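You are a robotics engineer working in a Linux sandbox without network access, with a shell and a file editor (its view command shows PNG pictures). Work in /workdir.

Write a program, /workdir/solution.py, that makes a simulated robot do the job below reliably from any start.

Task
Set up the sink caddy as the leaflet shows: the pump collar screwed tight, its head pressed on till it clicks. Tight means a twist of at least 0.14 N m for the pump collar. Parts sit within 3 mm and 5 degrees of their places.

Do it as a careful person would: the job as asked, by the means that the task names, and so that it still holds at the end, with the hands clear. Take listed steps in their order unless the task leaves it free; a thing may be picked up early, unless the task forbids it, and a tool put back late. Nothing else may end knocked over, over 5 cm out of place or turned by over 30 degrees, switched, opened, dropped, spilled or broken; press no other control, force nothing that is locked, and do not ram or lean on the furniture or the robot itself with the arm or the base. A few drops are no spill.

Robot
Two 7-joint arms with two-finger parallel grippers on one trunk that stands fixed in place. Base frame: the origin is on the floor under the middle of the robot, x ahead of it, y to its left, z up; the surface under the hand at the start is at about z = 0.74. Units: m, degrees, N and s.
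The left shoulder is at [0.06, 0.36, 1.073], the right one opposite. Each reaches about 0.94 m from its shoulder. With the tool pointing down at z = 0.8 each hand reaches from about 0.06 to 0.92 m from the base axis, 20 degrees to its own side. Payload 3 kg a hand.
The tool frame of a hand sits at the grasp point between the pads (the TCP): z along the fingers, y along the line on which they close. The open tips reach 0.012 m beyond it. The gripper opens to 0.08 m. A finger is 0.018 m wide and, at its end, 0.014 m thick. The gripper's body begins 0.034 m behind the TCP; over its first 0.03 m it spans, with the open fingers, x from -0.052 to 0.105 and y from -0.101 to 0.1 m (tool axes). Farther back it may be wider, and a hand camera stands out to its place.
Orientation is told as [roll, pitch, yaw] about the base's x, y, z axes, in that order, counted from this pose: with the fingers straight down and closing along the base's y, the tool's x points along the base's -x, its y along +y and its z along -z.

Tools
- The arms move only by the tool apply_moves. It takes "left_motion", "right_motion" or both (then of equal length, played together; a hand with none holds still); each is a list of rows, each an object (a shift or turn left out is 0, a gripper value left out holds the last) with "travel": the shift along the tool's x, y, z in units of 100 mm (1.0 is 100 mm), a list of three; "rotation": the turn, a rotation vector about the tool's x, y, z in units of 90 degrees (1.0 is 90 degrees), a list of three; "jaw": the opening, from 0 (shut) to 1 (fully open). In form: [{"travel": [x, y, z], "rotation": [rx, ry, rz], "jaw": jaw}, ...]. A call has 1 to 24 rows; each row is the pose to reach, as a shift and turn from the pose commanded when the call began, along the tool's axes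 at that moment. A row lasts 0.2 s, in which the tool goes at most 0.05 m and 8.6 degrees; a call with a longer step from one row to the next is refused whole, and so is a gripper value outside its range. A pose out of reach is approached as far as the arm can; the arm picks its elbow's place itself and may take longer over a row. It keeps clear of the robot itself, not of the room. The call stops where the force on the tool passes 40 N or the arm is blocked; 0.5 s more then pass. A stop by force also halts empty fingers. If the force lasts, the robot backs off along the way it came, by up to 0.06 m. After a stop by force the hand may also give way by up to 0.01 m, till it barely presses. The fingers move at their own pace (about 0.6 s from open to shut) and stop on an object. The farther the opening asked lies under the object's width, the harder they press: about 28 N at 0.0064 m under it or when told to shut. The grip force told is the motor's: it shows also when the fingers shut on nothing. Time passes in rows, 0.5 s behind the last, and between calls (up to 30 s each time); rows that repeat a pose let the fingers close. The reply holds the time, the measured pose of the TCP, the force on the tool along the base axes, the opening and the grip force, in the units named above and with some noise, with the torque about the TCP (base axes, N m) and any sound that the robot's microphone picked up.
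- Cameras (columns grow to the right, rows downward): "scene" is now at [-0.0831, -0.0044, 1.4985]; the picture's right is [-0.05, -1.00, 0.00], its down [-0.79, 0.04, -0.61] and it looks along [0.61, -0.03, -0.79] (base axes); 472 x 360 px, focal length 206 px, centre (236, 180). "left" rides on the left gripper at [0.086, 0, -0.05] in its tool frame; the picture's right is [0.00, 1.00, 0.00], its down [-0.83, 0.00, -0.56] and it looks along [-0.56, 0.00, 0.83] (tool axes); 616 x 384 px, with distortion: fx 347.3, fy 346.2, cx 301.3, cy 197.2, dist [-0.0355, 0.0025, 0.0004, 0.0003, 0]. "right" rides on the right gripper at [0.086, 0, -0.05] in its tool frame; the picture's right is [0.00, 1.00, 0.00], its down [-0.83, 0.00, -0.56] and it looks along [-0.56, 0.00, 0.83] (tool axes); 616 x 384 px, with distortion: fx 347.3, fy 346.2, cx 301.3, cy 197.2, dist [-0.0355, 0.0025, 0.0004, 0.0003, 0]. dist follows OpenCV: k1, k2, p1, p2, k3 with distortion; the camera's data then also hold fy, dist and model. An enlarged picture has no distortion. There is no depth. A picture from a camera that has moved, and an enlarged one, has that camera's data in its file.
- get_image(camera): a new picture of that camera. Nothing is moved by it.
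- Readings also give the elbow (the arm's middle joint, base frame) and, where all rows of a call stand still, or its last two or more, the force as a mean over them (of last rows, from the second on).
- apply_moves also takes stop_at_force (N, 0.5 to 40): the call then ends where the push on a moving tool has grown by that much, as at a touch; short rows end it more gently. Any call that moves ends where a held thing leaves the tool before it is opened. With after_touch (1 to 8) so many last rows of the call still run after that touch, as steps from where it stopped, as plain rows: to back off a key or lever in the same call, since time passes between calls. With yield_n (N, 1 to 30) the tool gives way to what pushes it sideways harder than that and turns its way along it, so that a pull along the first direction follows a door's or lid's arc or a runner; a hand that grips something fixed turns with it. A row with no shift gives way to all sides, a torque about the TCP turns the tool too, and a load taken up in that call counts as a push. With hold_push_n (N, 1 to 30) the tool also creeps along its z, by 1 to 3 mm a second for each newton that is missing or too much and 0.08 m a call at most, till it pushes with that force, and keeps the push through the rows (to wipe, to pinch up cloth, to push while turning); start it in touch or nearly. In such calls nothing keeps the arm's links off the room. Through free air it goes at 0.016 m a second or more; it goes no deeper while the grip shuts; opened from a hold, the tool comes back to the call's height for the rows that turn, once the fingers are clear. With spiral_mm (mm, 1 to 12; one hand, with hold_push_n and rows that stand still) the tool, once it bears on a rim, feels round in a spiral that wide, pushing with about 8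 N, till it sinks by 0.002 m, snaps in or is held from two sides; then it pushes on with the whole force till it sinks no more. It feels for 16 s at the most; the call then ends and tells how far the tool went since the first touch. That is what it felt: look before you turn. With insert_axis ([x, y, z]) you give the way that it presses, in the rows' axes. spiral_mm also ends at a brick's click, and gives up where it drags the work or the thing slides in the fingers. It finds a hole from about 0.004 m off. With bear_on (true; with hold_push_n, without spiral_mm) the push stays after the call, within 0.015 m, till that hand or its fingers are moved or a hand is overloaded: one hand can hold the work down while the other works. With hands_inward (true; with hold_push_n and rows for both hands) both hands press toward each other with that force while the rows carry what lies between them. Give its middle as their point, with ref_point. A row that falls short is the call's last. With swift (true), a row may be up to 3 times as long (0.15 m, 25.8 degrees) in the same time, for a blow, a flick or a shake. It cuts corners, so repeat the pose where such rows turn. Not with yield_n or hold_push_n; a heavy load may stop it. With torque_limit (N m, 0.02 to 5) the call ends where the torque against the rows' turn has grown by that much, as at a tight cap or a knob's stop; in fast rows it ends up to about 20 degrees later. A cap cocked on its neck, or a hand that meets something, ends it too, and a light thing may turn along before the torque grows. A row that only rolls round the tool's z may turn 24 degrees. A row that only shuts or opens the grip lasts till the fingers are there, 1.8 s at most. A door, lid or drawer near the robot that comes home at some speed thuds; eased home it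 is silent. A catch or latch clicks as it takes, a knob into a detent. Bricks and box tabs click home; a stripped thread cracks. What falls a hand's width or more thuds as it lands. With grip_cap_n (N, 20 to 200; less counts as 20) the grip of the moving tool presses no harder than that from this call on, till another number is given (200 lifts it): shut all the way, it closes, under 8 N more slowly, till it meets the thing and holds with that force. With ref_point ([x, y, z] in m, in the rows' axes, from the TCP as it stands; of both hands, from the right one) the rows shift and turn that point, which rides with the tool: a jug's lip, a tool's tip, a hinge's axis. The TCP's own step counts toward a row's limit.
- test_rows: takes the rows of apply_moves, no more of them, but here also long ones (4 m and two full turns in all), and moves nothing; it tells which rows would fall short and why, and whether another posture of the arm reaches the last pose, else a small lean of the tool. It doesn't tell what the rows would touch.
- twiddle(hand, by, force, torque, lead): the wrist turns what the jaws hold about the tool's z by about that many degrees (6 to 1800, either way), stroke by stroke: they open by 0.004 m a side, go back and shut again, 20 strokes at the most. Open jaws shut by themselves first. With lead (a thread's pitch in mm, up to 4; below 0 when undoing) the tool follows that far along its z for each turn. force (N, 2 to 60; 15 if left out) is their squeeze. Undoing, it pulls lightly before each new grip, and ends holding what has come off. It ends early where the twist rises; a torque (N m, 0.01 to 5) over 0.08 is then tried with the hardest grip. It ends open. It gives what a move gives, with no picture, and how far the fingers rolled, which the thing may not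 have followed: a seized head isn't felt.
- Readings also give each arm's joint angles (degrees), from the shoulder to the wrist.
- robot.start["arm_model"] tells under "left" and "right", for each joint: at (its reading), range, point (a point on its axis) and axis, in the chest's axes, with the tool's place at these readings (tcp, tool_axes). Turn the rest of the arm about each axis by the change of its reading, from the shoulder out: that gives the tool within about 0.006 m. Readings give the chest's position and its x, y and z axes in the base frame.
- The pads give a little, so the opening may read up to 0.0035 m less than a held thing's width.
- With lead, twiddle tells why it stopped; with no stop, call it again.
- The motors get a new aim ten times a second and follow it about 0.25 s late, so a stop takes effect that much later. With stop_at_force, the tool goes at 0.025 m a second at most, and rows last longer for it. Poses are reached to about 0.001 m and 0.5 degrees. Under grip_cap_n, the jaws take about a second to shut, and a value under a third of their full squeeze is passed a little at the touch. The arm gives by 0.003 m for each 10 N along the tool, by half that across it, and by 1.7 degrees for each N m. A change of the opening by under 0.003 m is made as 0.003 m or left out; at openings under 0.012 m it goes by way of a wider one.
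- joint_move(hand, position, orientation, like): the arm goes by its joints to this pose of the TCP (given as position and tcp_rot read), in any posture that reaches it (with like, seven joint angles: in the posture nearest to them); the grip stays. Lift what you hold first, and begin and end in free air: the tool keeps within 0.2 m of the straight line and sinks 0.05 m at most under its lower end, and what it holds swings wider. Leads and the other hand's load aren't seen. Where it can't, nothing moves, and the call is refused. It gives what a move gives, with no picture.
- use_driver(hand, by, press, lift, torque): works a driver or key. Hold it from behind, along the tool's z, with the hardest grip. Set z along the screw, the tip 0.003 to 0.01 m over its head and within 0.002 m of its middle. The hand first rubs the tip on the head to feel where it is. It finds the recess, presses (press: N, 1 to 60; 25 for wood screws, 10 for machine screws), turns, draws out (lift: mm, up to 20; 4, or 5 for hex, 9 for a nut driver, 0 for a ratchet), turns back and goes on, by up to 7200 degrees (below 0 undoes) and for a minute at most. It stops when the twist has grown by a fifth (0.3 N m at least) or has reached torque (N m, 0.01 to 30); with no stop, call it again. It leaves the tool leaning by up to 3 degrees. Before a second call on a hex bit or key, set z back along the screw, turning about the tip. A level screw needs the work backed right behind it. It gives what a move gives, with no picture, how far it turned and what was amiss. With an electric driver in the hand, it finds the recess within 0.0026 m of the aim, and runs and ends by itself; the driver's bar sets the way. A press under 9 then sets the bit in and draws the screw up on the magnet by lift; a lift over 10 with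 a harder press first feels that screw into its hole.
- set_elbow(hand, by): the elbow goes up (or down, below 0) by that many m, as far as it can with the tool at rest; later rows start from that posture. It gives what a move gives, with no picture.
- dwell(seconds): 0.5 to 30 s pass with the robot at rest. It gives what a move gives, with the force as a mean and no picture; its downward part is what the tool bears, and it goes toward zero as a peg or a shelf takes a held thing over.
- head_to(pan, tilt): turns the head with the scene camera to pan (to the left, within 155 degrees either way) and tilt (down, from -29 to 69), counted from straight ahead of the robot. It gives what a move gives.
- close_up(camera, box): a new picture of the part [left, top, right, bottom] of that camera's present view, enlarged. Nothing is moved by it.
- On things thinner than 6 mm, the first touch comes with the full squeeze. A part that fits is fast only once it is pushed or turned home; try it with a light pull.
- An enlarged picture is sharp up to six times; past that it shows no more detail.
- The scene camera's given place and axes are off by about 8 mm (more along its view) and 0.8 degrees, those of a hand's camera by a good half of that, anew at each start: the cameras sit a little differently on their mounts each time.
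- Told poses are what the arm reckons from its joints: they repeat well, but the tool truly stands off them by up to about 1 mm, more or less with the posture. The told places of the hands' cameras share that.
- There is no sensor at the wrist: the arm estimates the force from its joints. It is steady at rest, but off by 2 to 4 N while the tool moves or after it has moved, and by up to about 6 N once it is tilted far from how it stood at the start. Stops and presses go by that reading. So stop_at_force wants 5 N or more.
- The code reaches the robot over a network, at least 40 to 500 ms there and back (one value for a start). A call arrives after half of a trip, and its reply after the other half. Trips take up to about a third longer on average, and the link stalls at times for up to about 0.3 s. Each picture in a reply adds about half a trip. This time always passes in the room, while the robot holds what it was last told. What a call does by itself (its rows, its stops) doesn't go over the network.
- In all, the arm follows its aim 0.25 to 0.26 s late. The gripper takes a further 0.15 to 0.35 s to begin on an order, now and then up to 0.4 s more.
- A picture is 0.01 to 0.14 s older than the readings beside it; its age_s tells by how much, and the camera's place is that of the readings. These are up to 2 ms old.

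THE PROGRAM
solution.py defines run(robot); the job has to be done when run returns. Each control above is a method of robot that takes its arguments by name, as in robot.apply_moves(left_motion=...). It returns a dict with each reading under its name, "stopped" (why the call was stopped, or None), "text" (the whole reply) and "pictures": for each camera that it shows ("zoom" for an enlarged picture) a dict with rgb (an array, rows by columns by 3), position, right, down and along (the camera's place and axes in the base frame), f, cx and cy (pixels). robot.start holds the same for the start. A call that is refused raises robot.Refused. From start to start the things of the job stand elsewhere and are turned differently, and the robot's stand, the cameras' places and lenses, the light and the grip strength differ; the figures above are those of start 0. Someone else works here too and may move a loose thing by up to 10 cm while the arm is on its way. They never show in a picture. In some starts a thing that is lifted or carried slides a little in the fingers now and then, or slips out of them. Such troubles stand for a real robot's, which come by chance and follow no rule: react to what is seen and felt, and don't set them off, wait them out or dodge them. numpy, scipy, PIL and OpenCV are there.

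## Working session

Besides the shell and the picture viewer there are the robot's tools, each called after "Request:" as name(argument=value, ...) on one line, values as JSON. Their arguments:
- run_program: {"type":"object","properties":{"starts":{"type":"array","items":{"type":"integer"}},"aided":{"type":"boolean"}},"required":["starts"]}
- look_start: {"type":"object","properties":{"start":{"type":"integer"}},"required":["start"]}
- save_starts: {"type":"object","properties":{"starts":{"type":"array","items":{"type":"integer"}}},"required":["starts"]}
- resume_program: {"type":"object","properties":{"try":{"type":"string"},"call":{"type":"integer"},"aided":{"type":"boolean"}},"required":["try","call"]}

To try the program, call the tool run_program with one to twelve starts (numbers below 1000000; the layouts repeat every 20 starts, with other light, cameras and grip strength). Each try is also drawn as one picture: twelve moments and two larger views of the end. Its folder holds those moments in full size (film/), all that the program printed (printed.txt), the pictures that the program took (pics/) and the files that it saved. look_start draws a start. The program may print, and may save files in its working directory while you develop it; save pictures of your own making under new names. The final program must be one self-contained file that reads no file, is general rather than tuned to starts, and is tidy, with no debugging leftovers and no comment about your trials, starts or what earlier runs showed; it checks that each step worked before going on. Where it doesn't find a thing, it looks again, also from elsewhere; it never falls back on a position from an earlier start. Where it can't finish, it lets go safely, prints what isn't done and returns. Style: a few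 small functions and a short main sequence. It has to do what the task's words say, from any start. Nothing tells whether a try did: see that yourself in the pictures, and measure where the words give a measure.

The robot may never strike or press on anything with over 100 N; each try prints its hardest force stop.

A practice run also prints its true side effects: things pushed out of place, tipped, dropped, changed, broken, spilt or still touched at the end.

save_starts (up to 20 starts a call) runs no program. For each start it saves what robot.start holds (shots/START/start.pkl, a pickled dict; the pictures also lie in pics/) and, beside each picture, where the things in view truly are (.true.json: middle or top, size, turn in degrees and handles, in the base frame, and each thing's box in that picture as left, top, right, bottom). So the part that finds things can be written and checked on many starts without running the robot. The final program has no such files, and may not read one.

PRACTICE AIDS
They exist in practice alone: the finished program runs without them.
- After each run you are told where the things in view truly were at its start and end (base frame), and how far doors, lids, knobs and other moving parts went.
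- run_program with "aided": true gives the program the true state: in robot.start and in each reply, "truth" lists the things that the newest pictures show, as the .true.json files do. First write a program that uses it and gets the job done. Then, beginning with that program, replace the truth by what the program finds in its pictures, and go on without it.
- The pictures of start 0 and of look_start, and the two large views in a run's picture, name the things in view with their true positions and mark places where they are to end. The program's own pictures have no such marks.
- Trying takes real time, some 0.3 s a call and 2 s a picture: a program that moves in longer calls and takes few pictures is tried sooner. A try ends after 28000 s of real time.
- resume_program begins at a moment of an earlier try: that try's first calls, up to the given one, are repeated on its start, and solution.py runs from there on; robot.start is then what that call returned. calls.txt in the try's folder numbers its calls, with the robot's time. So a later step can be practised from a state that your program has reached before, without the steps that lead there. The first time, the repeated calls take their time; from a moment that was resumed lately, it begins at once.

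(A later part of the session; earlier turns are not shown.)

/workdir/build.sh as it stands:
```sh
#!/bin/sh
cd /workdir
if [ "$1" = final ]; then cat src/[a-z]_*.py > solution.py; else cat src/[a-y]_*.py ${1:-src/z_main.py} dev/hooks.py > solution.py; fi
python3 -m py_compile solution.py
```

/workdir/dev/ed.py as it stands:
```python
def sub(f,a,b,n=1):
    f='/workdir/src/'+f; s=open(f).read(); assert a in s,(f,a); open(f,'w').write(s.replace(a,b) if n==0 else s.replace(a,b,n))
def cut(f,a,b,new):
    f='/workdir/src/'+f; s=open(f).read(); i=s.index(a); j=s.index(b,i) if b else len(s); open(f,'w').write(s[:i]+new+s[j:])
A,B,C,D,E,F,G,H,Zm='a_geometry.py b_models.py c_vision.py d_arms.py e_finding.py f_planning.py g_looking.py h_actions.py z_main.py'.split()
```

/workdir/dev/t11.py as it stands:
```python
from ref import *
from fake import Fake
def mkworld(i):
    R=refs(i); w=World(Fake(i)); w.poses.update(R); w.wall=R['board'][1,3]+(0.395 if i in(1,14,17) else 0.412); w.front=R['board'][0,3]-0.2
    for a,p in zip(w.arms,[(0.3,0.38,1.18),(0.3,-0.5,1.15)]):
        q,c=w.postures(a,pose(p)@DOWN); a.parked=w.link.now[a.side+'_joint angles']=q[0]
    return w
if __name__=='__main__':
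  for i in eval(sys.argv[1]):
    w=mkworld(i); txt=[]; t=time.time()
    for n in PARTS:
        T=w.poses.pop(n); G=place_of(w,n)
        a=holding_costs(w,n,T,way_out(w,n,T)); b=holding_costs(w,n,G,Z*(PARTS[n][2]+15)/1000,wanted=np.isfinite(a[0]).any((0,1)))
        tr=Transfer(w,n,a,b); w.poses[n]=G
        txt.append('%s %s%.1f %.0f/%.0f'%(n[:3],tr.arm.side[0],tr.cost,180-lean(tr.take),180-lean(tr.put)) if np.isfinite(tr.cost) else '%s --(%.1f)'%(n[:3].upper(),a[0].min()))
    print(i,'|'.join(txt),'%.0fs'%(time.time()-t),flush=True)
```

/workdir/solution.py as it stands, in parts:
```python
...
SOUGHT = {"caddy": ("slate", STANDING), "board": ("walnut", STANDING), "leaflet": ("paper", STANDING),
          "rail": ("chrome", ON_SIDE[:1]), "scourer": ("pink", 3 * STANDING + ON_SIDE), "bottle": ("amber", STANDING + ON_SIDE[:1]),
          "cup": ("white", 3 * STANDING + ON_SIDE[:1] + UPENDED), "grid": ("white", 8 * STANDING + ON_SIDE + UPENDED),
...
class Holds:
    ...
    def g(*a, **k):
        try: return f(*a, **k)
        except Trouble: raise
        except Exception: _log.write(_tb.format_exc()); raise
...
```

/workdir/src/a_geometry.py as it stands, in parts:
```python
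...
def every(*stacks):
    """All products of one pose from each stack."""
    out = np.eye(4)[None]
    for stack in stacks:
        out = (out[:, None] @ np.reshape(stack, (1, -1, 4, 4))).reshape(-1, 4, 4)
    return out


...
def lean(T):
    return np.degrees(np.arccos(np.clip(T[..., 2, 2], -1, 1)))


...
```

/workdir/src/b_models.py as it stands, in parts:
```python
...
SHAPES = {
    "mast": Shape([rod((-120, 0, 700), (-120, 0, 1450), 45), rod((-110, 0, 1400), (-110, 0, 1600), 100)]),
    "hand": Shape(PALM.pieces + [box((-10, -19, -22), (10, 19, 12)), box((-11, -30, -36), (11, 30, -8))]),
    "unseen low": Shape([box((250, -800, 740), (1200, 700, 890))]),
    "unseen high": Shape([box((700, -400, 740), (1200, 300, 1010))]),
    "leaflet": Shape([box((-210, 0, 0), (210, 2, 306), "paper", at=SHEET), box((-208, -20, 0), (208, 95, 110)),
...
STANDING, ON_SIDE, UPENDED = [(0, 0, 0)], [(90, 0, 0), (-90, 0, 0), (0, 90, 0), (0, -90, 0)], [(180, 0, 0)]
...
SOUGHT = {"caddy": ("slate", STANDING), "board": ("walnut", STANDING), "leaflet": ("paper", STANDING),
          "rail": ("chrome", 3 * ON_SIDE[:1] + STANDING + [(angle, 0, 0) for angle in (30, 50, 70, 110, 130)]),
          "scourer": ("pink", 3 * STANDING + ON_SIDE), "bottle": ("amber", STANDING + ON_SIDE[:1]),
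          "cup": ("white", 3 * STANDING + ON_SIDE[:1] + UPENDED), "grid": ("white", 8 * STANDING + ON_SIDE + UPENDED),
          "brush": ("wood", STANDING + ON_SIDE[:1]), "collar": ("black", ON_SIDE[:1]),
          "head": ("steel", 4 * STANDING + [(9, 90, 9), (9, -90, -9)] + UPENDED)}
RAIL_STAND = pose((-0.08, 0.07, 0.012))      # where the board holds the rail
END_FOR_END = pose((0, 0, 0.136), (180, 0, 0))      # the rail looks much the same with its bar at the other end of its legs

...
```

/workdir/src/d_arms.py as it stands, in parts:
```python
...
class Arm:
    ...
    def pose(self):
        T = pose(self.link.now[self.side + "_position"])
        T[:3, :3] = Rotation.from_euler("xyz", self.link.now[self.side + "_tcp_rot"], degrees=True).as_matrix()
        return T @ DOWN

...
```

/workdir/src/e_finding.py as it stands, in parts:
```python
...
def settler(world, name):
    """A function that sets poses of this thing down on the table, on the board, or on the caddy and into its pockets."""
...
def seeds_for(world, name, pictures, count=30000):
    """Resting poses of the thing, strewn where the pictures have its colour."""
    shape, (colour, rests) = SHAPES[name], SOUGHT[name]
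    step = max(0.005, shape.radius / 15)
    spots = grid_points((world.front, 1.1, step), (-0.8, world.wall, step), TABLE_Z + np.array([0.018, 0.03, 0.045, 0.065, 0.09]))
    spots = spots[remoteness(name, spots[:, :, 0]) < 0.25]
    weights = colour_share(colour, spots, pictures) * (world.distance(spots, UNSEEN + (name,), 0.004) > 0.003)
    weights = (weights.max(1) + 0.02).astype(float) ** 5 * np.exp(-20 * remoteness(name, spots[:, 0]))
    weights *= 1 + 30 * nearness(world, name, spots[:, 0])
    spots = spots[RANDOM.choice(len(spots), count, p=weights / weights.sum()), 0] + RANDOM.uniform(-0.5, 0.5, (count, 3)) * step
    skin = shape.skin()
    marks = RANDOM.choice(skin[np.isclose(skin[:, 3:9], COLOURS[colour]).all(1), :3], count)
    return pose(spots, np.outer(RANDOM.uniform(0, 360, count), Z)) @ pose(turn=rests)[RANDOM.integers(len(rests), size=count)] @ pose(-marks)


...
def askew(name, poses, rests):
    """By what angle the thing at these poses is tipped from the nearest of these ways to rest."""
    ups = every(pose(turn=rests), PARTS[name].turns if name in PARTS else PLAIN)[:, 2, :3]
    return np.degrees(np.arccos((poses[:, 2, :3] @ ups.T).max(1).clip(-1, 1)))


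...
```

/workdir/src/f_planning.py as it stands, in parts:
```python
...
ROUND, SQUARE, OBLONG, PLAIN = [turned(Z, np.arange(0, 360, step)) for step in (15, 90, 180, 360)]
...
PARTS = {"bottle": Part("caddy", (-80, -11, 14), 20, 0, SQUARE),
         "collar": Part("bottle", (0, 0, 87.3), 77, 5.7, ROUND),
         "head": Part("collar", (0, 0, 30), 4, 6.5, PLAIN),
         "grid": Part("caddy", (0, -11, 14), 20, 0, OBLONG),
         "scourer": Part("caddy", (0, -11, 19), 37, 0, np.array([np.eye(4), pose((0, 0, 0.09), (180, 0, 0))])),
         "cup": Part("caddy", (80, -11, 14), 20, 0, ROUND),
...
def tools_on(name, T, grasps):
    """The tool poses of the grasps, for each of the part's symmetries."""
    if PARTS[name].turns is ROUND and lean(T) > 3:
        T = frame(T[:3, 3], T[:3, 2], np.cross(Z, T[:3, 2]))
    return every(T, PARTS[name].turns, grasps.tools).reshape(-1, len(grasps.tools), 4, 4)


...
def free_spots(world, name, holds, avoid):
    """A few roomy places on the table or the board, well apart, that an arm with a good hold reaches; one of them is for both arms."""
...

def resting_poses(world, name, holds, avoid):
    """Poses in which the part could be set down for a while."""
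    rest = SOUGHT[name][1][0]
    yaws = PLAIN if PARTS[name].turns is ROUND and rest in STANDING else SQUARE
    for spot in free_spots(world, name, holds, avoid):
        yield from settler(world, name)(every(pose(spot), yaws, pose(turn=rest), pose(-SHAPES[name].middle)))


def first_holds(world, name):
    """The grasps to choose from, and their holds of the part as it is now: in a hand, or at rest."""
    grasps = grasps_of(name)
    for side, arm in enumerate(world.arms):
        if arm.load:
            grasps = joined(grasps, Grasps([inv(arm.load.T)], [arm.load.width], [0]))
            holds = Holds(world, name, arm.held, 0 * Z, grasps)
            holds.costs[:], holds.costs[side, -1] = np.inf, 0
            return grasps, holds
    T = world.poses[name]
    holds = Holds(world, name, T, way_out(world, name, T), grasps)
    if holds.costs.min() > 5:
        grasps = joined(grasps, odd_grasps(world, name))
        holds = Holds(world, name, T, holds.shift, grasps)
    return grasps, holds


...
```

View /workdir/m.png

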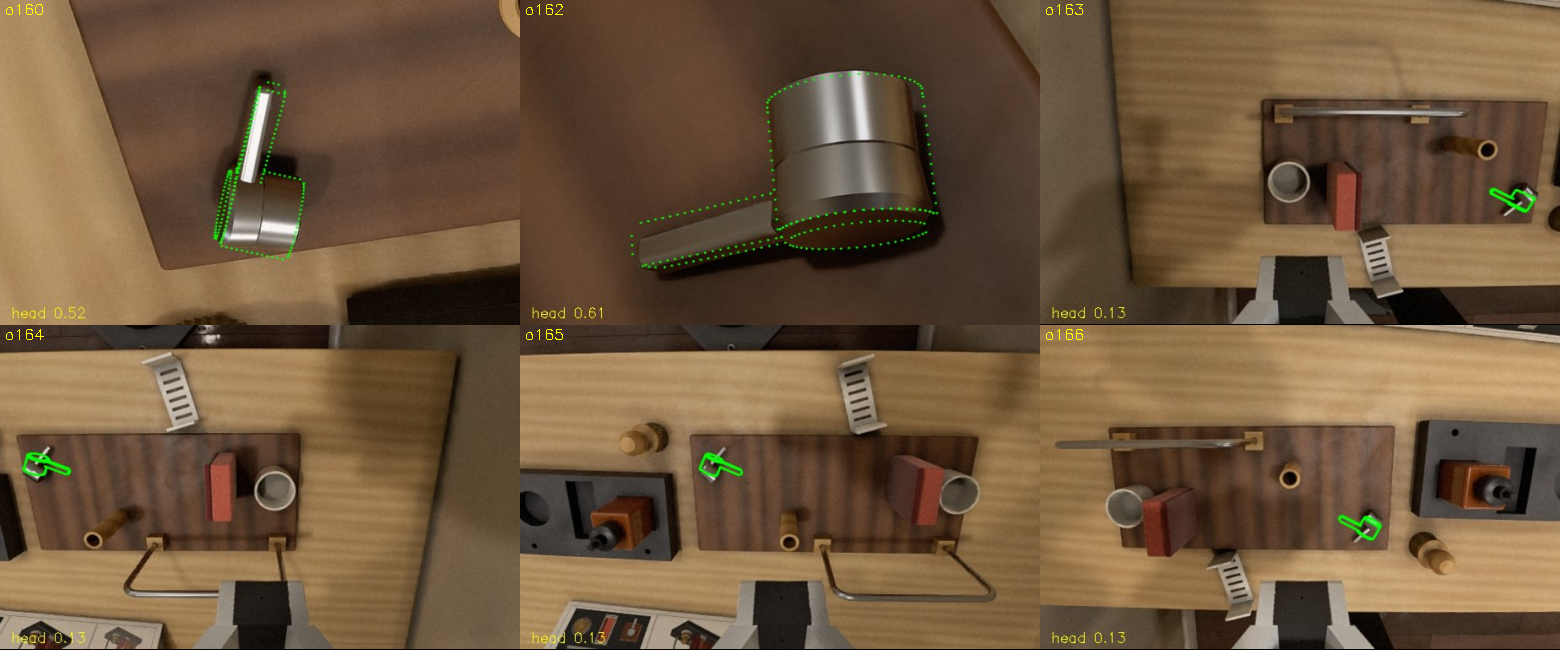

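```bash
cd /workdir/dev; python3 - <<'EOF'
from ed import *
sub(B,'''"rail": ("chrome", 3 * ON_SIDE[:1] + STANDING + [(angle, 0, 0) for angle in (30, 50, 70, 110, 130)]),
          "scourer"''','''"rail": ("chrome", ON_SIDE[:1]), "scourer"''')
sub(B,'''END_FOR_END =''','''RAIL_LEANS = [(angle, 0, 0) for angle in (0, 30, 50, 70, 90, 90, 110, 130)]     # a dropped rail may stand, or lean on something
END_FOR_END =''')
sub(E,'''    step = max(0.005, shape.radius / 15)
''','''    step, rests = max(0.005, shape.radius / 15), rests + RAIL_LEANS * (name == "rail")
''')
cut(F,'def resting_poses','def first_holds','''def resting_poses(world, name, holds, avoid):
    """Poses in which the part could be set down for a while: in its usual way, or much as it lies now."""
    rests = SOUGHT[name][1]
    present = min(rests, key=lambda rest: askew(name, holds.T[None], [rest])[0])
    for spot, rest in product(list(free_spots(world, name, holds, avoid)), dict.fromkeys([rests[0], present])):
        yaws = PLAIN if PARTS[name].turns is ROUND and rest in STANDING + UPENDED else SQUARE
        yield from settler(world, name)(every(pose(spot), yaws, pose(turn=rest), pose(-SHAPES[name].middle)))


''')
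EOF
cat t40.py t42.py t14.py t59.py
```

```text
from lib import *
def state(d,call):
    w,Ps,D=runworld(d); P=[P for P in Ps if P.data['call']<=call][-1]
    w.poses=dict(P.poses); w.placed=list(P.done)
    for a,q,(T,wd,load) in zip(w.arms,P.data['joints'],P.tools):
        n=w.link.now; n[a.side+'_joint angles']=q; n[a.side+'_position']=T[:3,3]; n[a.side+'_gripper_width']=wd
        n[a.side+'_tcp_rot']=Rotation.from_matrix((T@DOWN)[:3,:3]).as_euler('xyz',degrees=True); a.load=load and Load(*load); a.aim=T
    return w
if __name__=='__main__':
    w=state('018_start2',390); print(w.arms[1].joints)
    qb=w.arms[1].joints
    w=state('018_start2',377); a=w.arms[1]; print(a.joints, a.load.name)
    print(a.tool_at(np.linspace(a.joints,qb,7))[:,:3,3], w.room_for(a,np.linspace(a.joints,qb,7)))
    for k in range(3):
        r=w.route(a,qb); print(r.round(), a.tool_at(r)[:,:3,3].round(2).tolist())
from t11 import *
RESTS=dict(bottle=STANDING+ON_SIDE[:1],collar=ON_SIDE[:1],head=[(9,90,9)]+UPENDED,grid=ON_SIDE[2:3]+ON_SIDE[:1]+UPENDED,scourer=ON_SIDE[1:3],cup=STANDING+ON_SIDE[:1]+UPENDED,brush=ON_SIDE[:1],rail=ON_SIDE[:1])
def dropped(seed,n,rest):
    g=np.random.default_rng(seed); w=mkworld(int(g.integers(20)))
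    for m in PARTS:
        if m==n: break
        w.poses[m]=place_of(w,m,True); w.placed.append(m)
    a=carry(w.poses.pop(n),SHAPES[n].middle)[0]; b=w.poses['caddy'][:3,3]
    for k in range(2000):
        s=g.uniform(0,1)*(g.random()<0.5)
        T=settler(w,n)((pose(a+s*(b-a)+g.normal(size=3)*(0.025+k*1e-4),(0,0,g.uniform(0,360)))@pose(turn=rest)@pose(-SHAPES[n].middle))[None])[0]
        p=carry(T,SHAPES[n].surface(0.004)); m=carry(T,SHAPES[n].middle)[0]
        if w.distance(p+0.003*Z,(),0.01).min()>0.001 and (p[:,2].min()<0.741 or w.distance(np.r_[m[:2],0.75][None],(),0.01,floor=False)[0]<0) and m[0]>w.front+0.02: break
    w.poses[n]=T
    return w
def fall(w,n,T):
    ups=every(pose(turn=SOUGHT[n][1]),PARTS[n].turns)[:,2,:3]; u=T[:3,:3]@ups[(ups@T[2,:3]).argmax()]; m=middle_of(n,T)
    R=pose(turn=unit(np.cross(u,Z))*np.degrees(np.arccos(min(u[2],1))))
    return settler(w,n)((pose(m)@R@pose(-m)@T)[None])[0]
def bring(w,n):
    txt=[]; t=time.time()
    for k in range(6):
        try: p=plan(w,n)
        except Trouble as e: txt.append('FAIL %s'%e); break
        h=p.take; r=clearance(w,h.tool[None],p.width,h.shift,(p.name,))[0]
        txt.append('%s %s w%.0f %.0f/%.0f'%(p.name[:3],p.arm.side[0],1000*p.width,180-lean(p.take.tool),180-lean(p.take.tool if p.put.tool is None else p.put.tool))+(' r%.1f'%(1000*r))*int(r<0.007)+' '+p.kind+('' if p.kind=='insert' else '%.0f'%lean(p.put.T))); w.poses[p.name]=fall(w,p.name,p.put.T)
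        if p.kind in('insert','hand over'): break
    else: txt.append('FAIL loop')
    return '|'.join(txt)+' %.0fs'%(time.time()-t)
if __name__=='__main__':
    for n in sys.argv[1].split(','):
        for rest in RESTS[n]:
            for s in eval(sys.argv[2]):
                w=dropped(s,n,rest); m=carry(w.poses[n],SHAPES[n].middle)[0]
                print(n,rest,s,np.round(m,3),bring(w,n),flush=True)
from t11 import *
import resource
def whole(w):
    txt=[]; t=time.time()
    for n in PARTS:
        for k in range(5):
            try: p=plan(w,n)
            except Trouble as e: txt.append('FAIL %s'%e); break
            h=p.take; r=clearance(w,h.tool[None],p.width,h.shift,(p.name,))[0]
            txt.append('%s %s w%.0f %.0f/%.0f'%(p.name[:3],p.arm.side[0],1000*p.width,180-lean(p.take.tool),180-lean(p.take.tool if p.put.tool is None else p.put.tool))+(' r%.1f'%(1000*r))*int(r<0.007)+('' if p.kind=='insert' else ' %s%.0f'%(p.kind,lean(p.put.T)))); w.poses[p.name]=p.put.T
            if p.kind=='insert': break
        else: txt.append('FAIL loop')
        w.poses[n]=place_of(w,n); w.placed.append(n)
    return '|'.join(txt)+' %.0fs %dMB'%(time.time()-t,resource.getrusage(0).ru_maxrss>>10)
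if __name__=='__main__':
    for i in eval(sys.argv[1]): print(i,whole(mkworld(i)),flush=True)
from t40 import *
def st(d,c):
    w=state(d,c)
    for n in UNSEEN: w.poses.pop(n,None)
    for a,p in zip(w.arms,[(0.3,0.38,1.18),(0.3,-0.5,1.15)]):
        with w.other(a).supposed_at(np.array([0,0,0,130,0,60,0.])): a.parked=w.postures(a,pose(p)@DOWN)[0][0]
        if not a.load: w.link.now[a.side+'_joint angles']=a.parked
    return w
if __name__=='__main__':
  for d,c in (('025_start50',1153),('025_start50',1175),('025_start58',1159)):
    w=st(d,c); g=[a for a in w.arms if a.load][0]; t=w.other(g); s=w.arms.index(t); G=grasps_of('rail')
    print(d,c,g.side,g.pose[:3,3],g.pose[:3,2],(inv(g.held)@g.pose)[:3,:].T.round(2).tolist(),g.joints.round())
    here,there=Holds(w,'rail',g.held,0.02*Z,G),last_holds(w,G)
    with g.supposed_at(g.parked): free=Holds(w,'rail',g.held,0.02*Z,G)
    print('  finite: here',np.isfinite(here.costs[s]).sum(),'free',np.isfinite(free.costs[s]).sum(),'there',np.isfinite(there.costs).sum(1),'both free',(free.costs+there.costs)[s].min())
    for k in np.argsort((free.costs+there.costs)[s])[:4]:
        q=free.joints[s,k]; (m,r),(tt,tr)=with_hand(t,q),with_hand(g,g.joints); ap=norm(m[:,:,None]-tt[0],axis=-1)-r[:,None]-tr
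        print('   ',(inv(g.held)@free.tools[s,k])[:3,2:].T.ravel().round(2),'%.3f'%ap.min(),np.unravel_index(ap[0].argmin(),ap[0].shape),q.round())
```

```bash
cd /workdir/dev; export OPENBLAS_NUM_THREADS=1; (python3 t14.py "range(20)" > /tmp/t14.txt 2>&1 &) ; timeout 570 python3 t42.py brush,cup,bottle "range(3)" > /tmp/t42.txt 2>&1; cat /tmp/t14.txt /tmp/t42.txt
```

```text
0 bot r w50 1/0|col r w14 15/0 set down90|col r w33 45/45|hea r w25 1/30|gri r w3 0/0|sco r w30 1/0 set down0|sco r w68 15/15|cup r w54 0/0|bru l w30 29/30|rai l w8 1/0 56s 256MB
1 bot l w50 16/0|col r w33 15/0 set down90|col r w33 45/45|hea r w25 2/0|gri l w38 0/0 set down0|gri r w3 0/0|sco r w30 30/30 set down0|sco r w68 0/0|cup r w54 0/0|bru r w30 0/0|rai r w8 30/30 58s 256MB
2 bot r w50 0/0|col l w33 30/60|hea l w25 1/0|gri r w3 1/0|sco r w30 0/0 set down0|sco r w68 0/0|cup r w54 0/0|bru r w30 0/0|rai l w8 15/15 36s 256MB
3 bot l w50 0/0|col r w6 17/15 r6.3 set down90|col r w33 45/45|hea r w25 1/0|gri l w3 0/0 r3.0|sco r w30 15/15 set down0|sco r w68 0/0|cup r w54 0/0|bru r w30 45/45|rai l w8 0/0 53s 256MB
4 bot r w50 1/0 set down90|bot r w50 45/45|col r w33 15/90|hea l w25 29/30|gri l w3 16/0|sco r w30 0/0 set down0|sco r w68 0/0|cup r w54 0/0|bru r w30 0/0|rai l w8 15/15 46s 258MB
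5 bot r w50 0/0|col l w18 15/45 set down90|col r w33 30/60|hea l w25 13/15|gri r w3 0/0|sco r w30 0/0 set down0|sco r w68 0/0|cup r w54 0/0|bru r w30 44/45|rai l w8 15/15 56s 267MB
6 bot l w50 0/0|col l w14 44/45|hea l w25 16/15|gri l w3 1/0|sco l w30 0/0 set down0|sco r w68 15/15|cup r w54 0/0|bru l w30 15/15|rai l w8 1/0 44s 268MB
7 bot l w50 1/0|col l w18 0/0 r4.0 set down90|col r w33 45/45|hea r w25 2/0|gri r w3 9/0|sco r w30 0/0 set down0|sco r w68 15/15|cup r w54 15/0|bru r w30 0/0|rai l w8 0/0 56s 268MB
8 bot r w50 0/0|col l w33 43/45 r6.1|hea r w25 15/15|gri r w3 10/0|sco r w30 0/0 set down0|sco r w68 15/15|cup r w54 30/30 set down0|cup r w54 0/0|bru l w30 30/30|rai r w8 0/0 41s 270MB
9 bot l w50 0/0|col l w33 15/90|hea l w25 3/0|gri l w3 26/0|sco l w30 15/15 set down0|sco r w68 0/0|cup r w54 21/0|bru r w30 15/15|rai l w8 15/15 36s 270MB
10 bot l w50 0/0 set down90|bot r w50 45/45|col l w18 15/0 set down90|col r w33 45/45|hea l w25 2/0|gri r w3 1/0|sco l w30 0/0 set down0|sco r w68 15/15|cup l w54 0/0|bru r w30 15/15|rai l w8 0/0 65s 270MB
brush (90, 0, 0) 0 [0.525 0.218 0.773] bru r w30 30/60 insert 2s
brush (90, 0, 0) 1 [0.729 0.12  0.773] bru l w42 15/15 r3.8 set down90|bru r w42 0/0 set down90|bru r w30 45/45 insert 19s
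brush (90, 0, 0) 2 [0.348 0.244 0.761] bru r w30 15/75 insert 1s
cup (0, 0, 0) 0 [0.529 0.044 0.771] cup r w54 0/0 insert 2s
cup (0, 0, 0) 1 [0.634 0.21  0.771] cup r w54 15/15 set down0|cup r w54 0/0 insert 9s
cup (0, 0, 0) 2 [0.405 0.17  0.771] cup r w54 0/0 insert 3s
cup (90, 0, 0) 0 [0.529 0.044 0.779] cup r w54 21/75 insert 1s
cup (90, 0, 0) 1 [0.634 0.21  0.779] cup l w54 60/30 set down0|cup r w54 0/0 insert 7s
cup (90, 0, 0) 2 [0.405 0.17  0.779] cup r w54 0/0 set down90|cup r w54 15/75 insert 14s
cup (180, 0, 0) 0 [0.529 0.044 0.771] cup r w54 0/0 set down180|cup r w54 0/0 set down180|cup r w54 0/0 set down180|cup r w54 0/0 set down180|cup r w54 0/0 set down180|FAIL no way to move the cup 212s
cup (180, 0, 0) 1 [0.634 0.21  0.771] cup r w54 15/15 set down180|cup r w54 0/0 set down180|cup r w54 0/0 set down180|cup r w54 0/0 set down180|cup r w54 0/0 set down180|cup r w54 0/0 set down180|FAIL loop 162s
cup (180, 0, 0) 2 [0.405 0.17  0.771] cup r w54 0/0 set down180|cup r w54 0/0 set down180|FAIL no way to move the cup 123s
bottle (0, 0, 0) 0 [ 0.571 -0.017  0.801] bot r w50 0/0 insert 3s
bottle (0, 0, 0) 1 [ 0.657 -0.063  0.824] bot r w50 0/0 insert 3s
bottle (0, 0, 0) 2 [ 0.55  -0.109  0.824] bot r w50 0/0 insert 3s
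```

```bash
cd /workdir/dev; pkill -f t14.py; python3 - <<'EOF'
from ed import *
sub(F,'''    for spot, rest in product(list(free_spots(world, name, holds, avoid)), dict.fromkeys([rests[0], present])):''','''    for rest, spot in product(dict.fromkeys([rests[0], present]), list(free_spots(world, name, holds, avoid))):''')
sub(F,'''is ROUND and lean(T) > 3:''','''is ROUND and 3 < lean(T) < 177:''')
EOF
export OPENBLAS_NUM_THREADS=1; (python3 t14.py "[4,10,19]+list(range(11,19))" > /tmp/t14.txt 2>&1 &) ; timeout 570 python3 t42.py cup,brush,bottle "range(3)" > /tmp/t42.txt 2>&1; cat /tmp/t14.txt /tmp/t42.txt
```

```text
4 bot r w50 1/0 set down90|bot r w50 45/45|col r w33 15/90|hea l w25 29/30|gri l w3 16/0|sco r w30 0/0 set down0|sco r w68 0/0|cup r w54 0/0|bru r w30 0/0|rai l w8 15/15 65s 250MB
10 bot l w50 0/0 set down90|bot r w50 45/45|col l w18 15/0 set down90|col r w33 45/45|hea l w25 2/0|gri r w3 1/0|sco l w30 0/0 set down0|sco r w68 15/15|cup l w54 0/0|bru r w30 15/15|rai l w8 0/0 79s 250MB
19 bot l w50 1/0|col r w33 29/60|hea r w25 3/0|gri l w3 1/0|sco r w30 30/30 set down0|sco r w68 0/0|cup r w54 0/0|bru l w30 1/0 set down90|bru r w30 45/45|rai l w8 15/15 54s 256MB
cup (0, 0, 0) 0 [0.529 0.044 0.771] cup r w54 0/0 insert 4s
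cup (0, 0, 0) 1 [0.634 0.21  0.771] cup r w54 15/15 set down0|cup r w54 0/0 insert 11s
cup (0, 0, 0) 2 [0.405 0.17  0.771] cup r w54 0/0 insert 4s
cup (90, 0, 0) 0 [0.529 0.044 0.779] cup r w54 21/75 insert 1s
cup (90, 0, 0) 1 [0.634 0.21  0.779] cup l w54 60/30 set down0|cup r w54 0/0 insert 9s
cup (90, 0, 0) 2 [0.405 0.17  0.779] cup r w54 0/0 set down90|cup r w54 15/75 insert 16s
cup (180, 0, 0) 0 [0.529 0.044 0.771] cup r w54 60/30 set down90|cup r w54 15/75 insert 44s
cup (180, 0, 0) 1 [0.634 0.21  0.771] cup r w54 60/30 set down90|cup l w54 60/30 set down0|cup r w54 0/0 insert 41s
cup (180, 0, 0) 2 [0.405 0.17  0.771] cup r w54 60/30 set down90|cup l w54 30/60 set down0|cup r w54 0/0 insert 51s
brush (90, 0, 0) 0 [0.525 0.218 0.773] bru r w30 30/60 insert 2s
brush (90, 0, 0) 1 [0.729 0.12  0.773] bru l w42 15/15 r3.8 set down90|bru r w42 0/0 set down90|bru r w30 45/45 insert 28s
brush (90, 0, 0) 2 [0.348 0.244 0.761] bru r w30 15/75 insert 2s
bottle (0, 0, 0) 0 [ 0.571 -0.017  0.801] bot r w50 0/0 insert 3s
bottle (0, 0, 0) 1 [ 0.657 -0.063  0.824] bot r w50 0/0 insert 3s
bottle (0, 0, 0) 2 [ 0.55  -0.109  0.824] bot r w50 0/0 insert 3s
bottle (90, 0, 0) 0 [ 0.571 -0.017  0.777] bot r w50 15/75 set down0|bot r w50 0/0 insert 6s
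bottle (90, 0, 0) 1 [ 0.657 -0.063  0.799] bot r w50 30/60 insert 2s
bottle (90, 0, 0) 2 [ 0.55  -0.109  0.799] bot r w50 45/45 insert 2s
```

```bash
cd /workdir; grep -H "PLAN bottle" runs/0[12]*/log.txt | awk '{print $1,$4,$5,$7,$9,$10,$11}' | grep -v " [0-9]/[0-9] \| 1[0-9]/[0-9] \| 1[0-9]/1[0-9] \| [0-9]/1[0-9] " | cut -c1-120; cat /tmp/t14.txt | tail -n +4
```

```text
runs/011_start0/log.txt: PLAN bottle cost w 50 tilt
runs/011_start12/log.txt: PLAN bottle cost w 50 tilt
runs/011_start6/log.txt: PLAN bottle cost w 50 tilt
runs/012_start0/log.txt: PLAN bottle cost w 50 tilt
runs/012_start2/log.txt: PLAN bottle cost w 50 tilt
runs/012_start3/log.txt: PLAN bottle cost w 50 tilt
runs/012_start6/log.txt: PLAN bottle cost w 50 tilt
runs/022_start4/log.txt: PLAN bottle w tilt 44/45 final
runs/025_start50/log.txt: PLAN bottle w tilt 14/60 set
runs/025_start53/log.txt: PLAN bottle w tilt 45/45 insert
```

```bash
cd /workdir; pkill -f t14.py; cat > dev/drop_all.py <<'EOF'
SALT = 2
def schedule(g):
    names = list(g.permutation(list(PARTS)[:-1])[:3]) + ["rail"] * (g.random() < 0.3)
    return {str(n): [str(g.choice(["lift", "askew", "midway", "over"], p=[0.25, 0.45, 0.2, 0.1]))] for n in names}
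EOF
./build.sh; cat dev/drops.py dev/drop_all.py >> solution.py; python3 -m py_compile solution.py; cp -r src bak/src9
```

```text
(no output)
```

Request:
run_program(starts=[4,10,19,12,13,14,15,16,17,18,3,7], aided=true)

```text
start 4: the program ran to its end; ended at 2572 s after 1302 calls; force stops 0; side effects: none; picture: runs/027_start4/film.png
truly, at the start (base frame, m): sink caddy middle [0.605, -0.21, 0.757], turned -90.0 degrees; cloth rail middle [0.655, 0.23, 0.822], turned 0.0 degrees; drip grid middle [0.511, 0.356, 0.772], turned -30.0 degrees; pink scourer middle [0.555, 0.245, 0.797], turned -90.0 degrees; brush cup middle [0.444, 0.049, 0.759], turned -57.0 degrees; palm brush middle [0.514, 0.147, 0.79], turned -34.0 degrees; amber bottle middle [0.75, 0.005, 0.766], turned -69.0 degrees; pump collar middle [0.49, -0.079, 0.756], turned -48.0 degrees; pump head middle [0.71, 0.191, 0.751], turned 93.0 degrees; caddy parts board middle [0.585, 0.15, 0.789], turned -90.0 degrees; caddy leaflet middle [0.897, -0.053, 0.873], turned -91.0 degrees
truly, at the end (base frame, m): sink caddy middle [0.605, -0.21, 0.757], turned -90.0 degrees; cloth rail middle [0.655, -0.21, 0.824], turned 0.0 degrees; drip grid middle [0.594, -0.21, 0.775], turned 90.0 degrees; pink scourer middle [0.593, -0.209, 0.804], turned -91.0 degrees; brush cup middle [0.595, -0.29, 0.773], turned -12.0 degrees; palm brush middle [0.594, -0.289, 0.797], turned -46.0 degrees; amber bottle middle [0.595, -0.129, 0.803], turned 90.0 degrees; pump collar middle [0.595, -0.129, 0.826], turned -119.0 degrees; pump head middle [0.58, -0.129, 0.881], turned -90.0 degrees
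the leaflet was not found
the bottle slipped out of the fingers
the bottle slipped out of the fingers
the head slipped out of the fingers
the scourer slipped out of the fingers
the scourer slipped out of the fingers
the cup slipped out of the fingers
the cup is not where it was

start 10: the program ran to its end; ended at 3118 s after 1377 calls; force stops 0; side effects: none; picture: runs/027_start10/film.png
truly, at the start (base frame, m): sink caddy middle [0.564, -0.109, 0.757], turned -92.0 degrees; cloth rail middle [0.605, 0.33, 0.822], turned 0.0 degrees; drip grid middle [0.393, 0.281, 0.761], turned -74.0 degrees; pink scourer middle [0.505, 0.345, 0.797], turned -90.0 degrees; brush cup middle [0.517, 0.413, 0.771], turned -138.0 degrees; palm brush middle [0.45, -0.005, 0.778], turned 5.0 degrees; amber bottle middle [0.69, 0.037, 0.766], turned -31.0 degrees; pump collar middle [0.657, 0.2, 0.756], turned 71.0 degrees; pump head middle [0.427, 0.094, 0.751], turned -161.0 degrees; caddy parts board middle [0.535, 0.25, 0.789], turned -90.0 degrees; caddy leaflet middle [0.846, 0.011, 0.873], turned -95.0 degrees
truly, at the end (base frame, m): sink caddy middle [0.564, -0.109, 0.757], turned -92.0 degrees; cloth rail middle [0.614, -0.11, 0.824], turned -1.0 degrees; drip grid middle [0.553, -0.108, 0.775], turned 89.0 degrees; pink scourer middle [0.553, -0.108, 0.804], turned -92.0 degrees; brush cup middle [0.551, -0.188, 0.773], turned 24.0 degrees; palm brush middle [0.551, -0.187, 0.797], turned 30.0 degrees; amber bottle middle [0.555, -0.028, 0.803], turned 179.0 degrees; pump collar middle [0.555, -0.028, 0.826], turned -16.0 degrees; pump head middle [0.541, -0.028, 0.881], turned -91.0 degrees
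the caddy could not be measured
the caddy could not be measured
the bottle is not where it was
the collar slipped out of the fingers
the head slipped out of the fingers
the scourer slipped out of the fingers

start 19: the program ran to its end; ended at 2453 s after 1246 calls; force stops 0; side effects: none; picture: runs/027_start19/film.png
truly, at the start (base frame, m): sink caddy middle [0.628, -0.176, 0.757], turned -81.0 degrees; cloth rail middle [0.705, 0.28, 0.822], turned 0.0 degrees; drip grid middle [0.529, 0.422, 0.761], turned -28.0 degrees; pink scourer middle [0.605, 0.295, 0.797], turned -90.0 degrees; brush cup middle [0.503, 0.201, 0.759], turned 95.0 degrees; palm brush middle [0.792, 0.098, 0.762], turned -84.0 degrees; amber bottle middle [0.78, 0.333, 0.789], turned 100.0 degrees; pump collar middle [0.777, -0.04, 0.756], turned -38.0 degrees; pump head middle [0.554, 0.066, 0.763], turned 153.0 degrees; caddy parts board middle [0.635, 0.2, 0.789], turned -90.0 degrees; caddy leaflet middle [0.959, -0.009, 0.873], turned -95.0 degrees
truly, at the end (base frame, m): sink caddy middle [0.628, -0.176, 0.757], turned -81.0 degrees; cloth rail middle [0.678, -0.168, 0.824], turned 9.0 degrees; drip grid middle [0.617, -0.177, 0.775], turned 99.0 degrees; pink scourer middle [0.618, -0.177, 0.804], turned -80.0 degrees; brush cup middle [0.63, -0.257, 0.773], turned 156.0 degrees; palm brush middle [0.631, -0.256, 0.797], turned 15.0 degrees; amber bottle middle [0.605, -0.098, 0.803], turned 99.0 degrees; pump collar middle [0.605, -0.098, 0.826], turned -36.0 degrees; pump head middle [0.591, -0.1, 0.881], turned -79.0 degrees
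the bottle slipped out of the fingers
the head slipped out of the fingers
the grid slipped out of the fingers
the grid sits badly in the hand

start 12: the program ran to its end; ended at 2644 s after 1118 calls; force stops 0; side effects: none; picture: runs/027_start12/film.png
truly, at the start (base frame, m): sink caddy middle [0.582, -0.224, 0.757], turned -95.0 degrees; cloth rail middle [0.655, 0.23, 0.822], turned 0.0 degrees; drip grid middle [0.529, 0.088, 0.773], turned 178.0 degrees; pink scourer middle [0.555, 0.245, 0.797], turned -90.0 degrees; brush cup middle [0.451, 0.067, 0.759], turned 118.0 degrees; palm brush middle [0.544, 0.393, 0.778], turned 89.0 degrees; amber bottle middle [0.725, 0.243, 0.789], turned 18.0 degrees; pump collar middle [0.515, 0.29, 0.767], turned -105.0 degrees; pump head middle [0.69, 0.077, 0.751], turned -124.0 degrees; caddy parts board middle [0.585, 0.15, 0.789], turned -90.0 degrees; caddy leaflet middle [0.892, -0.08, 0.873], turned -85.0 degrees
truly, at the end (base frame, m): sink caddy middle [0.582, -0.224, 0.757], turned -95.0 degrees; cloth rail middle [0.631, -0.228, 0.824], turned -5.0 degrees; drip grid middle [0.571, -0.223, 0.775], turned 85.0 degrees; pink scourer middle [0.571, -0.222, 0.804], turned -95.0 degrees; brush cup middle [0.563, -0.303, 0.773], turned 156.0 degrees; palm brush middle [0.564, -0.302, 0.797], turned -163.0 degrees; amber bottle middle [0.579, -0.142, 0.803], turned 85.0 degrees; pump collar middle [0.579, -0.142, 0.826], turned 19.0 degrees; pump head middle [0.564, -0.142, 0.882], turned -93.0 degrees
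the bottle slipped out of the fingers
the grid is not where it was
the scourer slipped out of the fingers
the cup slipped out of the fingers

start 13: the program ran to its end; ended at 1721 s after 659 calls; force stops 0; side effects: sc bottle on the floor; picture: runs/027_start13/film.png
truly, at the start (base frame, m): sink caddy middle [0.633, -0.174, 0.757], turned -89.0 degrees; cloth rail middle [0.655, 0.28, 0.822], turned 0.0 degrees; drip grid middle [0.574, 0.168, 0.773], turned -86.0 degrees; pink scourer middle [0.555, 0.295, 0.797], turned -90.0 degrees; brush cup middle [0.588, 0.446, 0.759], turned 64.0 degrees; palm brush middle [0.452, 0.093, 0.778], turned 170.0 degrees; amber bottle middle [0.399, 0.2, 0.765], turned 74.0 degrees; pump collar middle [0.479, -0.085, 0.756], turned -11.0 degrees; pump head middle [0.468, 0.27, 0.751], turned -23.0 degrees; caddy parts board middle [0.585, 0.2, 0.789], turned -90.0 degrees; caddy leaflet middle [0.889, -0.008, 0.873], turned -94.0 degrees
truly, at the end (base frame, m): sink caddy middle [0.633, -0.174, 0.757], turned -89.0 degrees; cloth rail middle [0.655, 0.28, 0.822], turned 0.0 degrees; drip grid middle [0.574, 0.168, 0.773], turned -86.0 degrees; pink scourer middle [0.555, 0.295, 0.797], turned -90.0 degrees; brush cup middle [0.588, 0.446, 0.759], turned 64.0 degrees; palm brush middle [0.452, 0.093, 0.778], turned 170.0 degrees; amber bottle middle [0.349, 0.376, 0.026], turned -168.0 degrees; pump collar middle [0.479, -0.085, 0.756], turned -11.0 degrees; pump head middle [0.468, 0.27, 0.751], turned -23.0 degrees
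the bottle slipped out of the fingers
the bottle was not found
the bottle was not found
the bottle was not found
no way to move the bottle
the bottle was not found
no way to move the bottle
the bottle was not found
not done: bottle, collar, head, grid, scourer, cup, brush, rail

start 14: the program ran to its end; ended at 1320 s after 589 calls; force stops 0; side effects: none; picture: runs/027_start14/film.png
truly, at the start (base frame, m): sink caddy middle [0.424, -0.173, 0.757], turned -94.0 degrees; cloth rail middle [0.515, 0.304, 0.822], turned 4.0 degrees; drip grid middle [0.468, 0.058, 0.773], turned 83.0 degrees; pink scourer middle [0.415, 0.312, 0.797], turned -86.0 degrees; brush cup middle [0.304, 0.203, 0.759], turned 23.0 degrees; palm brush middle [0.459, 0.126, 0.79], turned -104.0 degrees; amber bottle middle [0.579, 0.204, 0.789], turned -125.0 degrees; pump collar middle [0.312, -0.05, 0.756], turned -95.0 degrees; pump head middle [0.358, 0.128, 0.751], turned 14.0 degrees; caddy parts board middle [0.451, 0.22, 0.789], turned -86.0 degrees; caddy leaflet middle [0.746, -0.034, 0.873], turned -89.0 degrees
truly, at the end (base frame, m): sink caddy middle [0.424, -0.173, 0.757], turned -94.0 degrees; cloth rail middle [0.515, 0.304, 0.822], turned 4.0 degrees; drip grid middle [0.468, 0.058, 0.773], turned 83.0 degrees; pink scourer middle [0.415, 0.312, 0.797], turned -86.0 degrees; brush cup middle [0.304, 0.203, 0.759], turned 23.0 degrees; palm brush middle [0.459, 0.126, 0.79], turned -104.0 degrees; amber bottle middle [0.418, -0.092, 0.803], turned 86.0 degrees; pump collar middle [0.418, -0.092, 0.832], turned 0.0 degrees; pump head middle [0.358, 0.128, 0.751], turned 14.0 degrees
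the bottle slipped out of the fingers
the collar slipped out of the fingers
the collar was not found
the collar was not found
the collar was not found
the collar was not found
the collar was not found
the leaflet was not found
the leaflet was not found
not done: collar, head, grid, scourer, cup, brush, rail

start 15: the program ran to its end; ended at 2395 s after 1054 calls; force stops 0; side effects: none; picture: runs/027_start15/film.png
truly, at the start (base frame, m): sink caddy middle [0.547, -0.164, 0.757], turned -94.0 degrees; cloth rail middle [0.605, 0.28, 0.822], turned 0.0 degrees; drip grid middle [0.67, 0.333, 0.761], turned 90.0 degrees; pink scourer middle [0.505, 0.295, 0.797], turned -90.0 degrees; brush cup middle [0.653, 0.028, 0.759], turned 18.0 degrees; palm brush middle [0.519, 0.352, 0.79], turned -96.0 degrees; amber bottle middle [0.477, 0.12, 0.801], turned 2.0 degrees; pump collar middle [0.459, 0.502, 0.757], turned -63.0 degrees; pump head middle [0.668, 0.177, 0.751], turned 83.0 degrees; caddy parts board middle [0.535, 0.2, 0.789], turned -90.0 degrees; caddy leaflet middle [0.845, -0.05, 0.873], turned -100.0 degrees
truly, at the end (base frame, m): sink caddy middle [0.547, -0.163, 0.757], turned -94.0 degrees; cloth rail middle [0.597, -0.167, 0.824], turned -4.0 degrees; drip grid middle [0.537, -0.163, 0.775], turned 86.0 degrees; pink scourer middle [0.536, -0.162, 0.804], turned -94.0 degrees; brush cup middle [0.531, -0.243, 0.773], turned 33.0 degrees; palm brush middle [0.531, -0.242, 0.797], turned -125.0 degrees; amber bottle middle [0.543, -0.083, 0.803], turned -5.0 degrees; pump collar middle [0.543, -0.083, 0.826], turned -179.0 degrees; pump head middle [0.528, -0.082, 0.881], turned -94.0 degrees
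the bottle slipped out of the fingers
the cup slipped out of the fingers
the brush slipped out of the fingers

start 16: the program ran to its end; ended at 1812 s after 1020 calls; force stops 1, the hardest at 40 N; side effects: none; picture: runs/027_start16/film.png
truly, at the start (base frame, m): sink caddy middle [0.527, -0.215, 0.757], turned -80.0 degrees; cloth rail middle [0.555, 0.23, 0.822], turned 0.0 degrees; drip grid middle [0.605, 0.221, 0.761], turned 5.0 degrees; pink scourer middle [0.455, 0.245, 0.797], turned -90.0 degrees; brush cup middle [0.411, 0.166, 0.771], turned -64.0 degrees; palm brush middle [0.351, 0.245, 0.778], turned -17.0 degrees; amber bottle middle [0.602, 0.066, 0.796], turned -40.0 degrees; pump collar middle [0.349, 0.005, 0.756], turned -144.0 degrees; pump head middle [0.404, -0.122, 0.751], turned 16.0 degrees; caddy parts board middle [0.485, 0.15, 0.789], turned -90.0 degrees; caddy leaflet middle [0.798, -0.094, 0.873], turned -89.0 degrees
truly, at the end (base frame, m): sink caddy middle [0.527, -0.215, 0.757], turned -80.0 degrees; cloth rail middle [0.576, -0.207, 0.824], turned 10.0 degrees; drip grid middle [0.517, -0.217, 0.775], turned -80.0 degrees; pink scourer middle [0.516, -0.217, 0.804], turned -79.0 degrees; brush cup middle [0.531, -0.296, 0.773], turned -24.0 degrees; palm brush middle [0.531, -0.296, 0.797], turned -122.0 degrees; amber bottle middle [0.503, -0.139, 0.803], turned -80.0 degrees; pump collar middle [0.503, -0.139, 0.826], turned -110.0 degrees; pump head middle [0.488, -0.141, 0.881], turned -80.0 degrees
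the bottle slipped out of the fingers
the head slipped out of the fingers
the grid slipped out of the fingers

start 17: the program ran to its end; ended at 1669 s after 679 calls; force stops 0; side effects: none; picture: runs/027_start17/film.png
truly, at the start (base frame, m): sink caddy middle [0.606, -0.237, 0.757], turned -87.0 degrees; cloth rail middle [0.658, 0.244, 0.822], turned -3.0 degrees; drip grid middle [0.591, 0.396, 0.768], turned -148.0 degrees; pink scourer middle [0.559, 0.264, 0.797], turned -93.0 degrees; brush cup middle [0.497, 0.166, 0.771], turned -102.0 degrees; palm brush middle [0.493, 0.404, 0.778], turned -160.0 degrees; amber bottle middle [0.554, 0.083, 0.801], turned 100.0 degrees; pump collar middle [0.743, 0.108, 0.756], turned 104.0 degrees; pump head middle [0.744, 0.251, 0.751], turned 38.0 degrees; caddy parts board middle [0.584, 0.168, 0.789], turned -93.0 degrees
truly, at the end (base frame, m): sink caddy middle [0.606, -0.237, 0.757], turned -87.0 degrees; cloth rail middle [0.658, 0.244, 0.822], turned -3.0 degrees; drip grid middle [0.591, 0.396, 0.768], turned -148.0 degrees; pink scourer middle [0.559, 0.264, 0.797], turned -93.0 degrees; brush cup middle [0.497, 0.166, 0.771], turned -102.0 degrees; palm brush middle [0.493, 0.404, 0.778], turned -160.0 degrees; amber bottle middle [0.591, -0.158, 0.803], turned -177.0 degrees; pump collar middle [0.509, -0.555, 0.757], turned -69.0 degrees; pump head middle [0.744, 0.251, 0.751], turned 38.0 degrees
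the collar slipped out of the fingers
the collar slipped out of the fingers
the collar was not found
the collar was not found
the collar was not found
the collar was not found
the collar was not found
the collar was not found
not done: collar, head, grid, scourer, cup, brush, rail

start 18: the program ran to its end; ended at 533 s after 274 calls; force stops 0; side effects: none; picture: runs/027_start18/film.png
truly, at the start (base frame, m): sink caddy middle [0.621, -0.229, 0.757], turned -87.0 degrees; cloth rail middle [0.655, 0.23, 0.822], turned 0.0 degrees; drip grid middle [0.482, 0.363, 0.767], turned -29.0 degrees; pink scourer middle [0.555, 0.245, 0.797], turned -90.0 degrees; brush cup middle [0.468, -0.056, 0.765], turned -25.0 degrees; palm brush middle [0.72, 0.305, 0.778], turned 154.0 degrees; amber bottle middle [0.738, -0.038, 0.789], turned 1.0 degrees; pump collar middle [0.548, 0.008, 0.767], turned 134.0 degrees; pump head middle [0.715, 0.162, 0.751], turned -100.0 degrees; caddy parts board middle [0.585, 0.15, 0.789], turned -90.0 degrees; caddy leaflet middle [0.914, -0.108, 0.873], turned -90.0 degrees
truly, at the end (base frame, m): sink caddy middle [0.621, -0.229, 0.757], turned -87.0 degrees; cloth rail middle [0.655, 0.23, 0.822], turned 0.0 degrees; drip grid middle [0.482, 0.363, 0.767], turned -29.0 degrees; pink scourer middle [0.555, 0.245, 0.797], turned -90.0 degrees; brush cup middle [0.468, -0.056, 0.765], turned -25.0 degrees; palm brush middle [0.72, 0.305, 0.778], turned 154.0 degrees; amber bottle middle [0.606, -0.15, 0.803], turned 3.0 degrees; pump collar middle [0.548, 0.008, 0.767], turned 134.0 degrees; caddy parts board middle [0.585, 0.15, 0.789], turned -90.0 degrees; caddy leaflet middle [0.914, -0.108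, 0.873], turned -90.0 degrees
the bottle slipped out of the fingers
no way for the left arm
no way for the left arm
no way for the left arm
no way for the left arm
no way for the left arm
no way for the left arm
no way for the left arm
no way for the left arm
no way for the left arm
not done: collar, head, grid, scourer, cup, brush, rail

start 3: the program ran to its end; ended at 2583 s after 1194 calls; force stops 0; side effects: none; picture: runs/027_start3/film.png
truly, at the start (base frame, m): sink caddy middle [0.616, -0.156, 0.757], turned -90.0 degrees; cloth rail middle [0.655, 0.28, 0.822], turned 0.0 degrees; drip grid middle [0.723, 0.224, 0.761], turned -53.0 degrees; pink scourer middle [0.555, 0.295, 0.797], turned -90.0 degrees; brush cup middle [0.48, -0.046, 0.759], turned 19.0 degrees; palm brush middle [0.432, 0.368, 0.761], turned 84.0 degrees; amber bottle middle [0.576, 0.128, 0.801], turned 95.0 degrees; pump collar middle [0.643, 0.142, 0.767], turned 143.0 degrees; pump head middle [0.474, 0.107, 0.751], turned 63.0 degrees; caddy parts board middle [0.585, 0.2, 0.789], turned -90.0 degrees
truly, at the end (base frame, m): sink caddy middle [0.616, -0.156, 0.757], turned -89.0 degrees; cloth rail middle [0.666, -0.156, 0.824], turned 1.0 degrees; drip grid middle [0.605, -0.156, 0.775], turned 91.0 degrees; pink scourer middle [0.606, -0.156, 0.804], turned -89.0 degrees; brush cup middle [0.606, -0.236, 0.773], turned 74.0 degrees; palm brush middle [0.606, -0.236, 0.797], turned 132.0 degrees; amber bottle middle [0.605, -0.076, 0.803], turned 1.0 degrees; pump collar middle [0.605, -0.076, 0.826], turned -42.0 degrees; pump head middle [0.59, -0.076, 0.881], turned -89.0 degrees
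the collar slipped out of the fingers
the grid slipped out of the fingers
the grid was not found
the scourer slipped out of the fingers

start 7: the program ran to its end; ended at 2597 s after 1107 calls; force stops 0; side effects: none; picture: runs/027_start7/film.png
truly, at the start (base frame, m): sink caddy middle [0.562, -0.172, 0.757], turned -59.0 degrees; cloth rail middle [0.605, 0.28, 0.822], turned 0.0 degrees; drip grid middle [0.657, 0.132, 0.768], turned -62.0 degrees; pink scourer middle [0.505, 0.295, 0.797], turned -90.0 degrees; brush cup middle [0.649, 0.045, 0.765], turned -70.0 degrees; palm brush middle [0.447, 0.14, 0.79], turned -56.0 degrees; amber bottle middle [0.674, 0.296, 0.789], turned -69.0 degrees; pump collar middle [0.672, 0.209, 0.756], turned 74.0 degrees; pump head middle [0.52, 0.067, 0.763], turned -57.0 degrees; caddy parts board middle [0.535, 0.2, 0.789], turned -90.0 degrees; caddy leaflet middle [0.835, -0.056, 0.873], turned -88.0 degrees
truly, at the end (base frame, m): sink caddy middle [0.562, -0.171, 0.757], turned -59.0 degrees; cloth rail middle [0.605, -0.146, 0.824], turned 31.0 degrees; drip grid middle [0.553, -0.177, 0.775], turned 121.0 degrees; pink scourer middle [0.552, -0.176, 0.804], turned -59.0 degrees; brush cup middle [0.593, -0.246, 0.773], turned -42.0 degrees; palm brush middle [0.593, -0.246, 0.797], turned -34.0 degrees; amber bottle middle [0.512, -0.108, 0.803], turned 31.0 degrees; pump collar middle [0.512, -0.108, 0.826], turned 50.0 degrees; pump head middle [0.499, -0.115, 0.881], turned -59.0 degrees
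the collar slipped out of the fingers
the grid slipped out of the fingers
the scourer slipped out of the fingers
```

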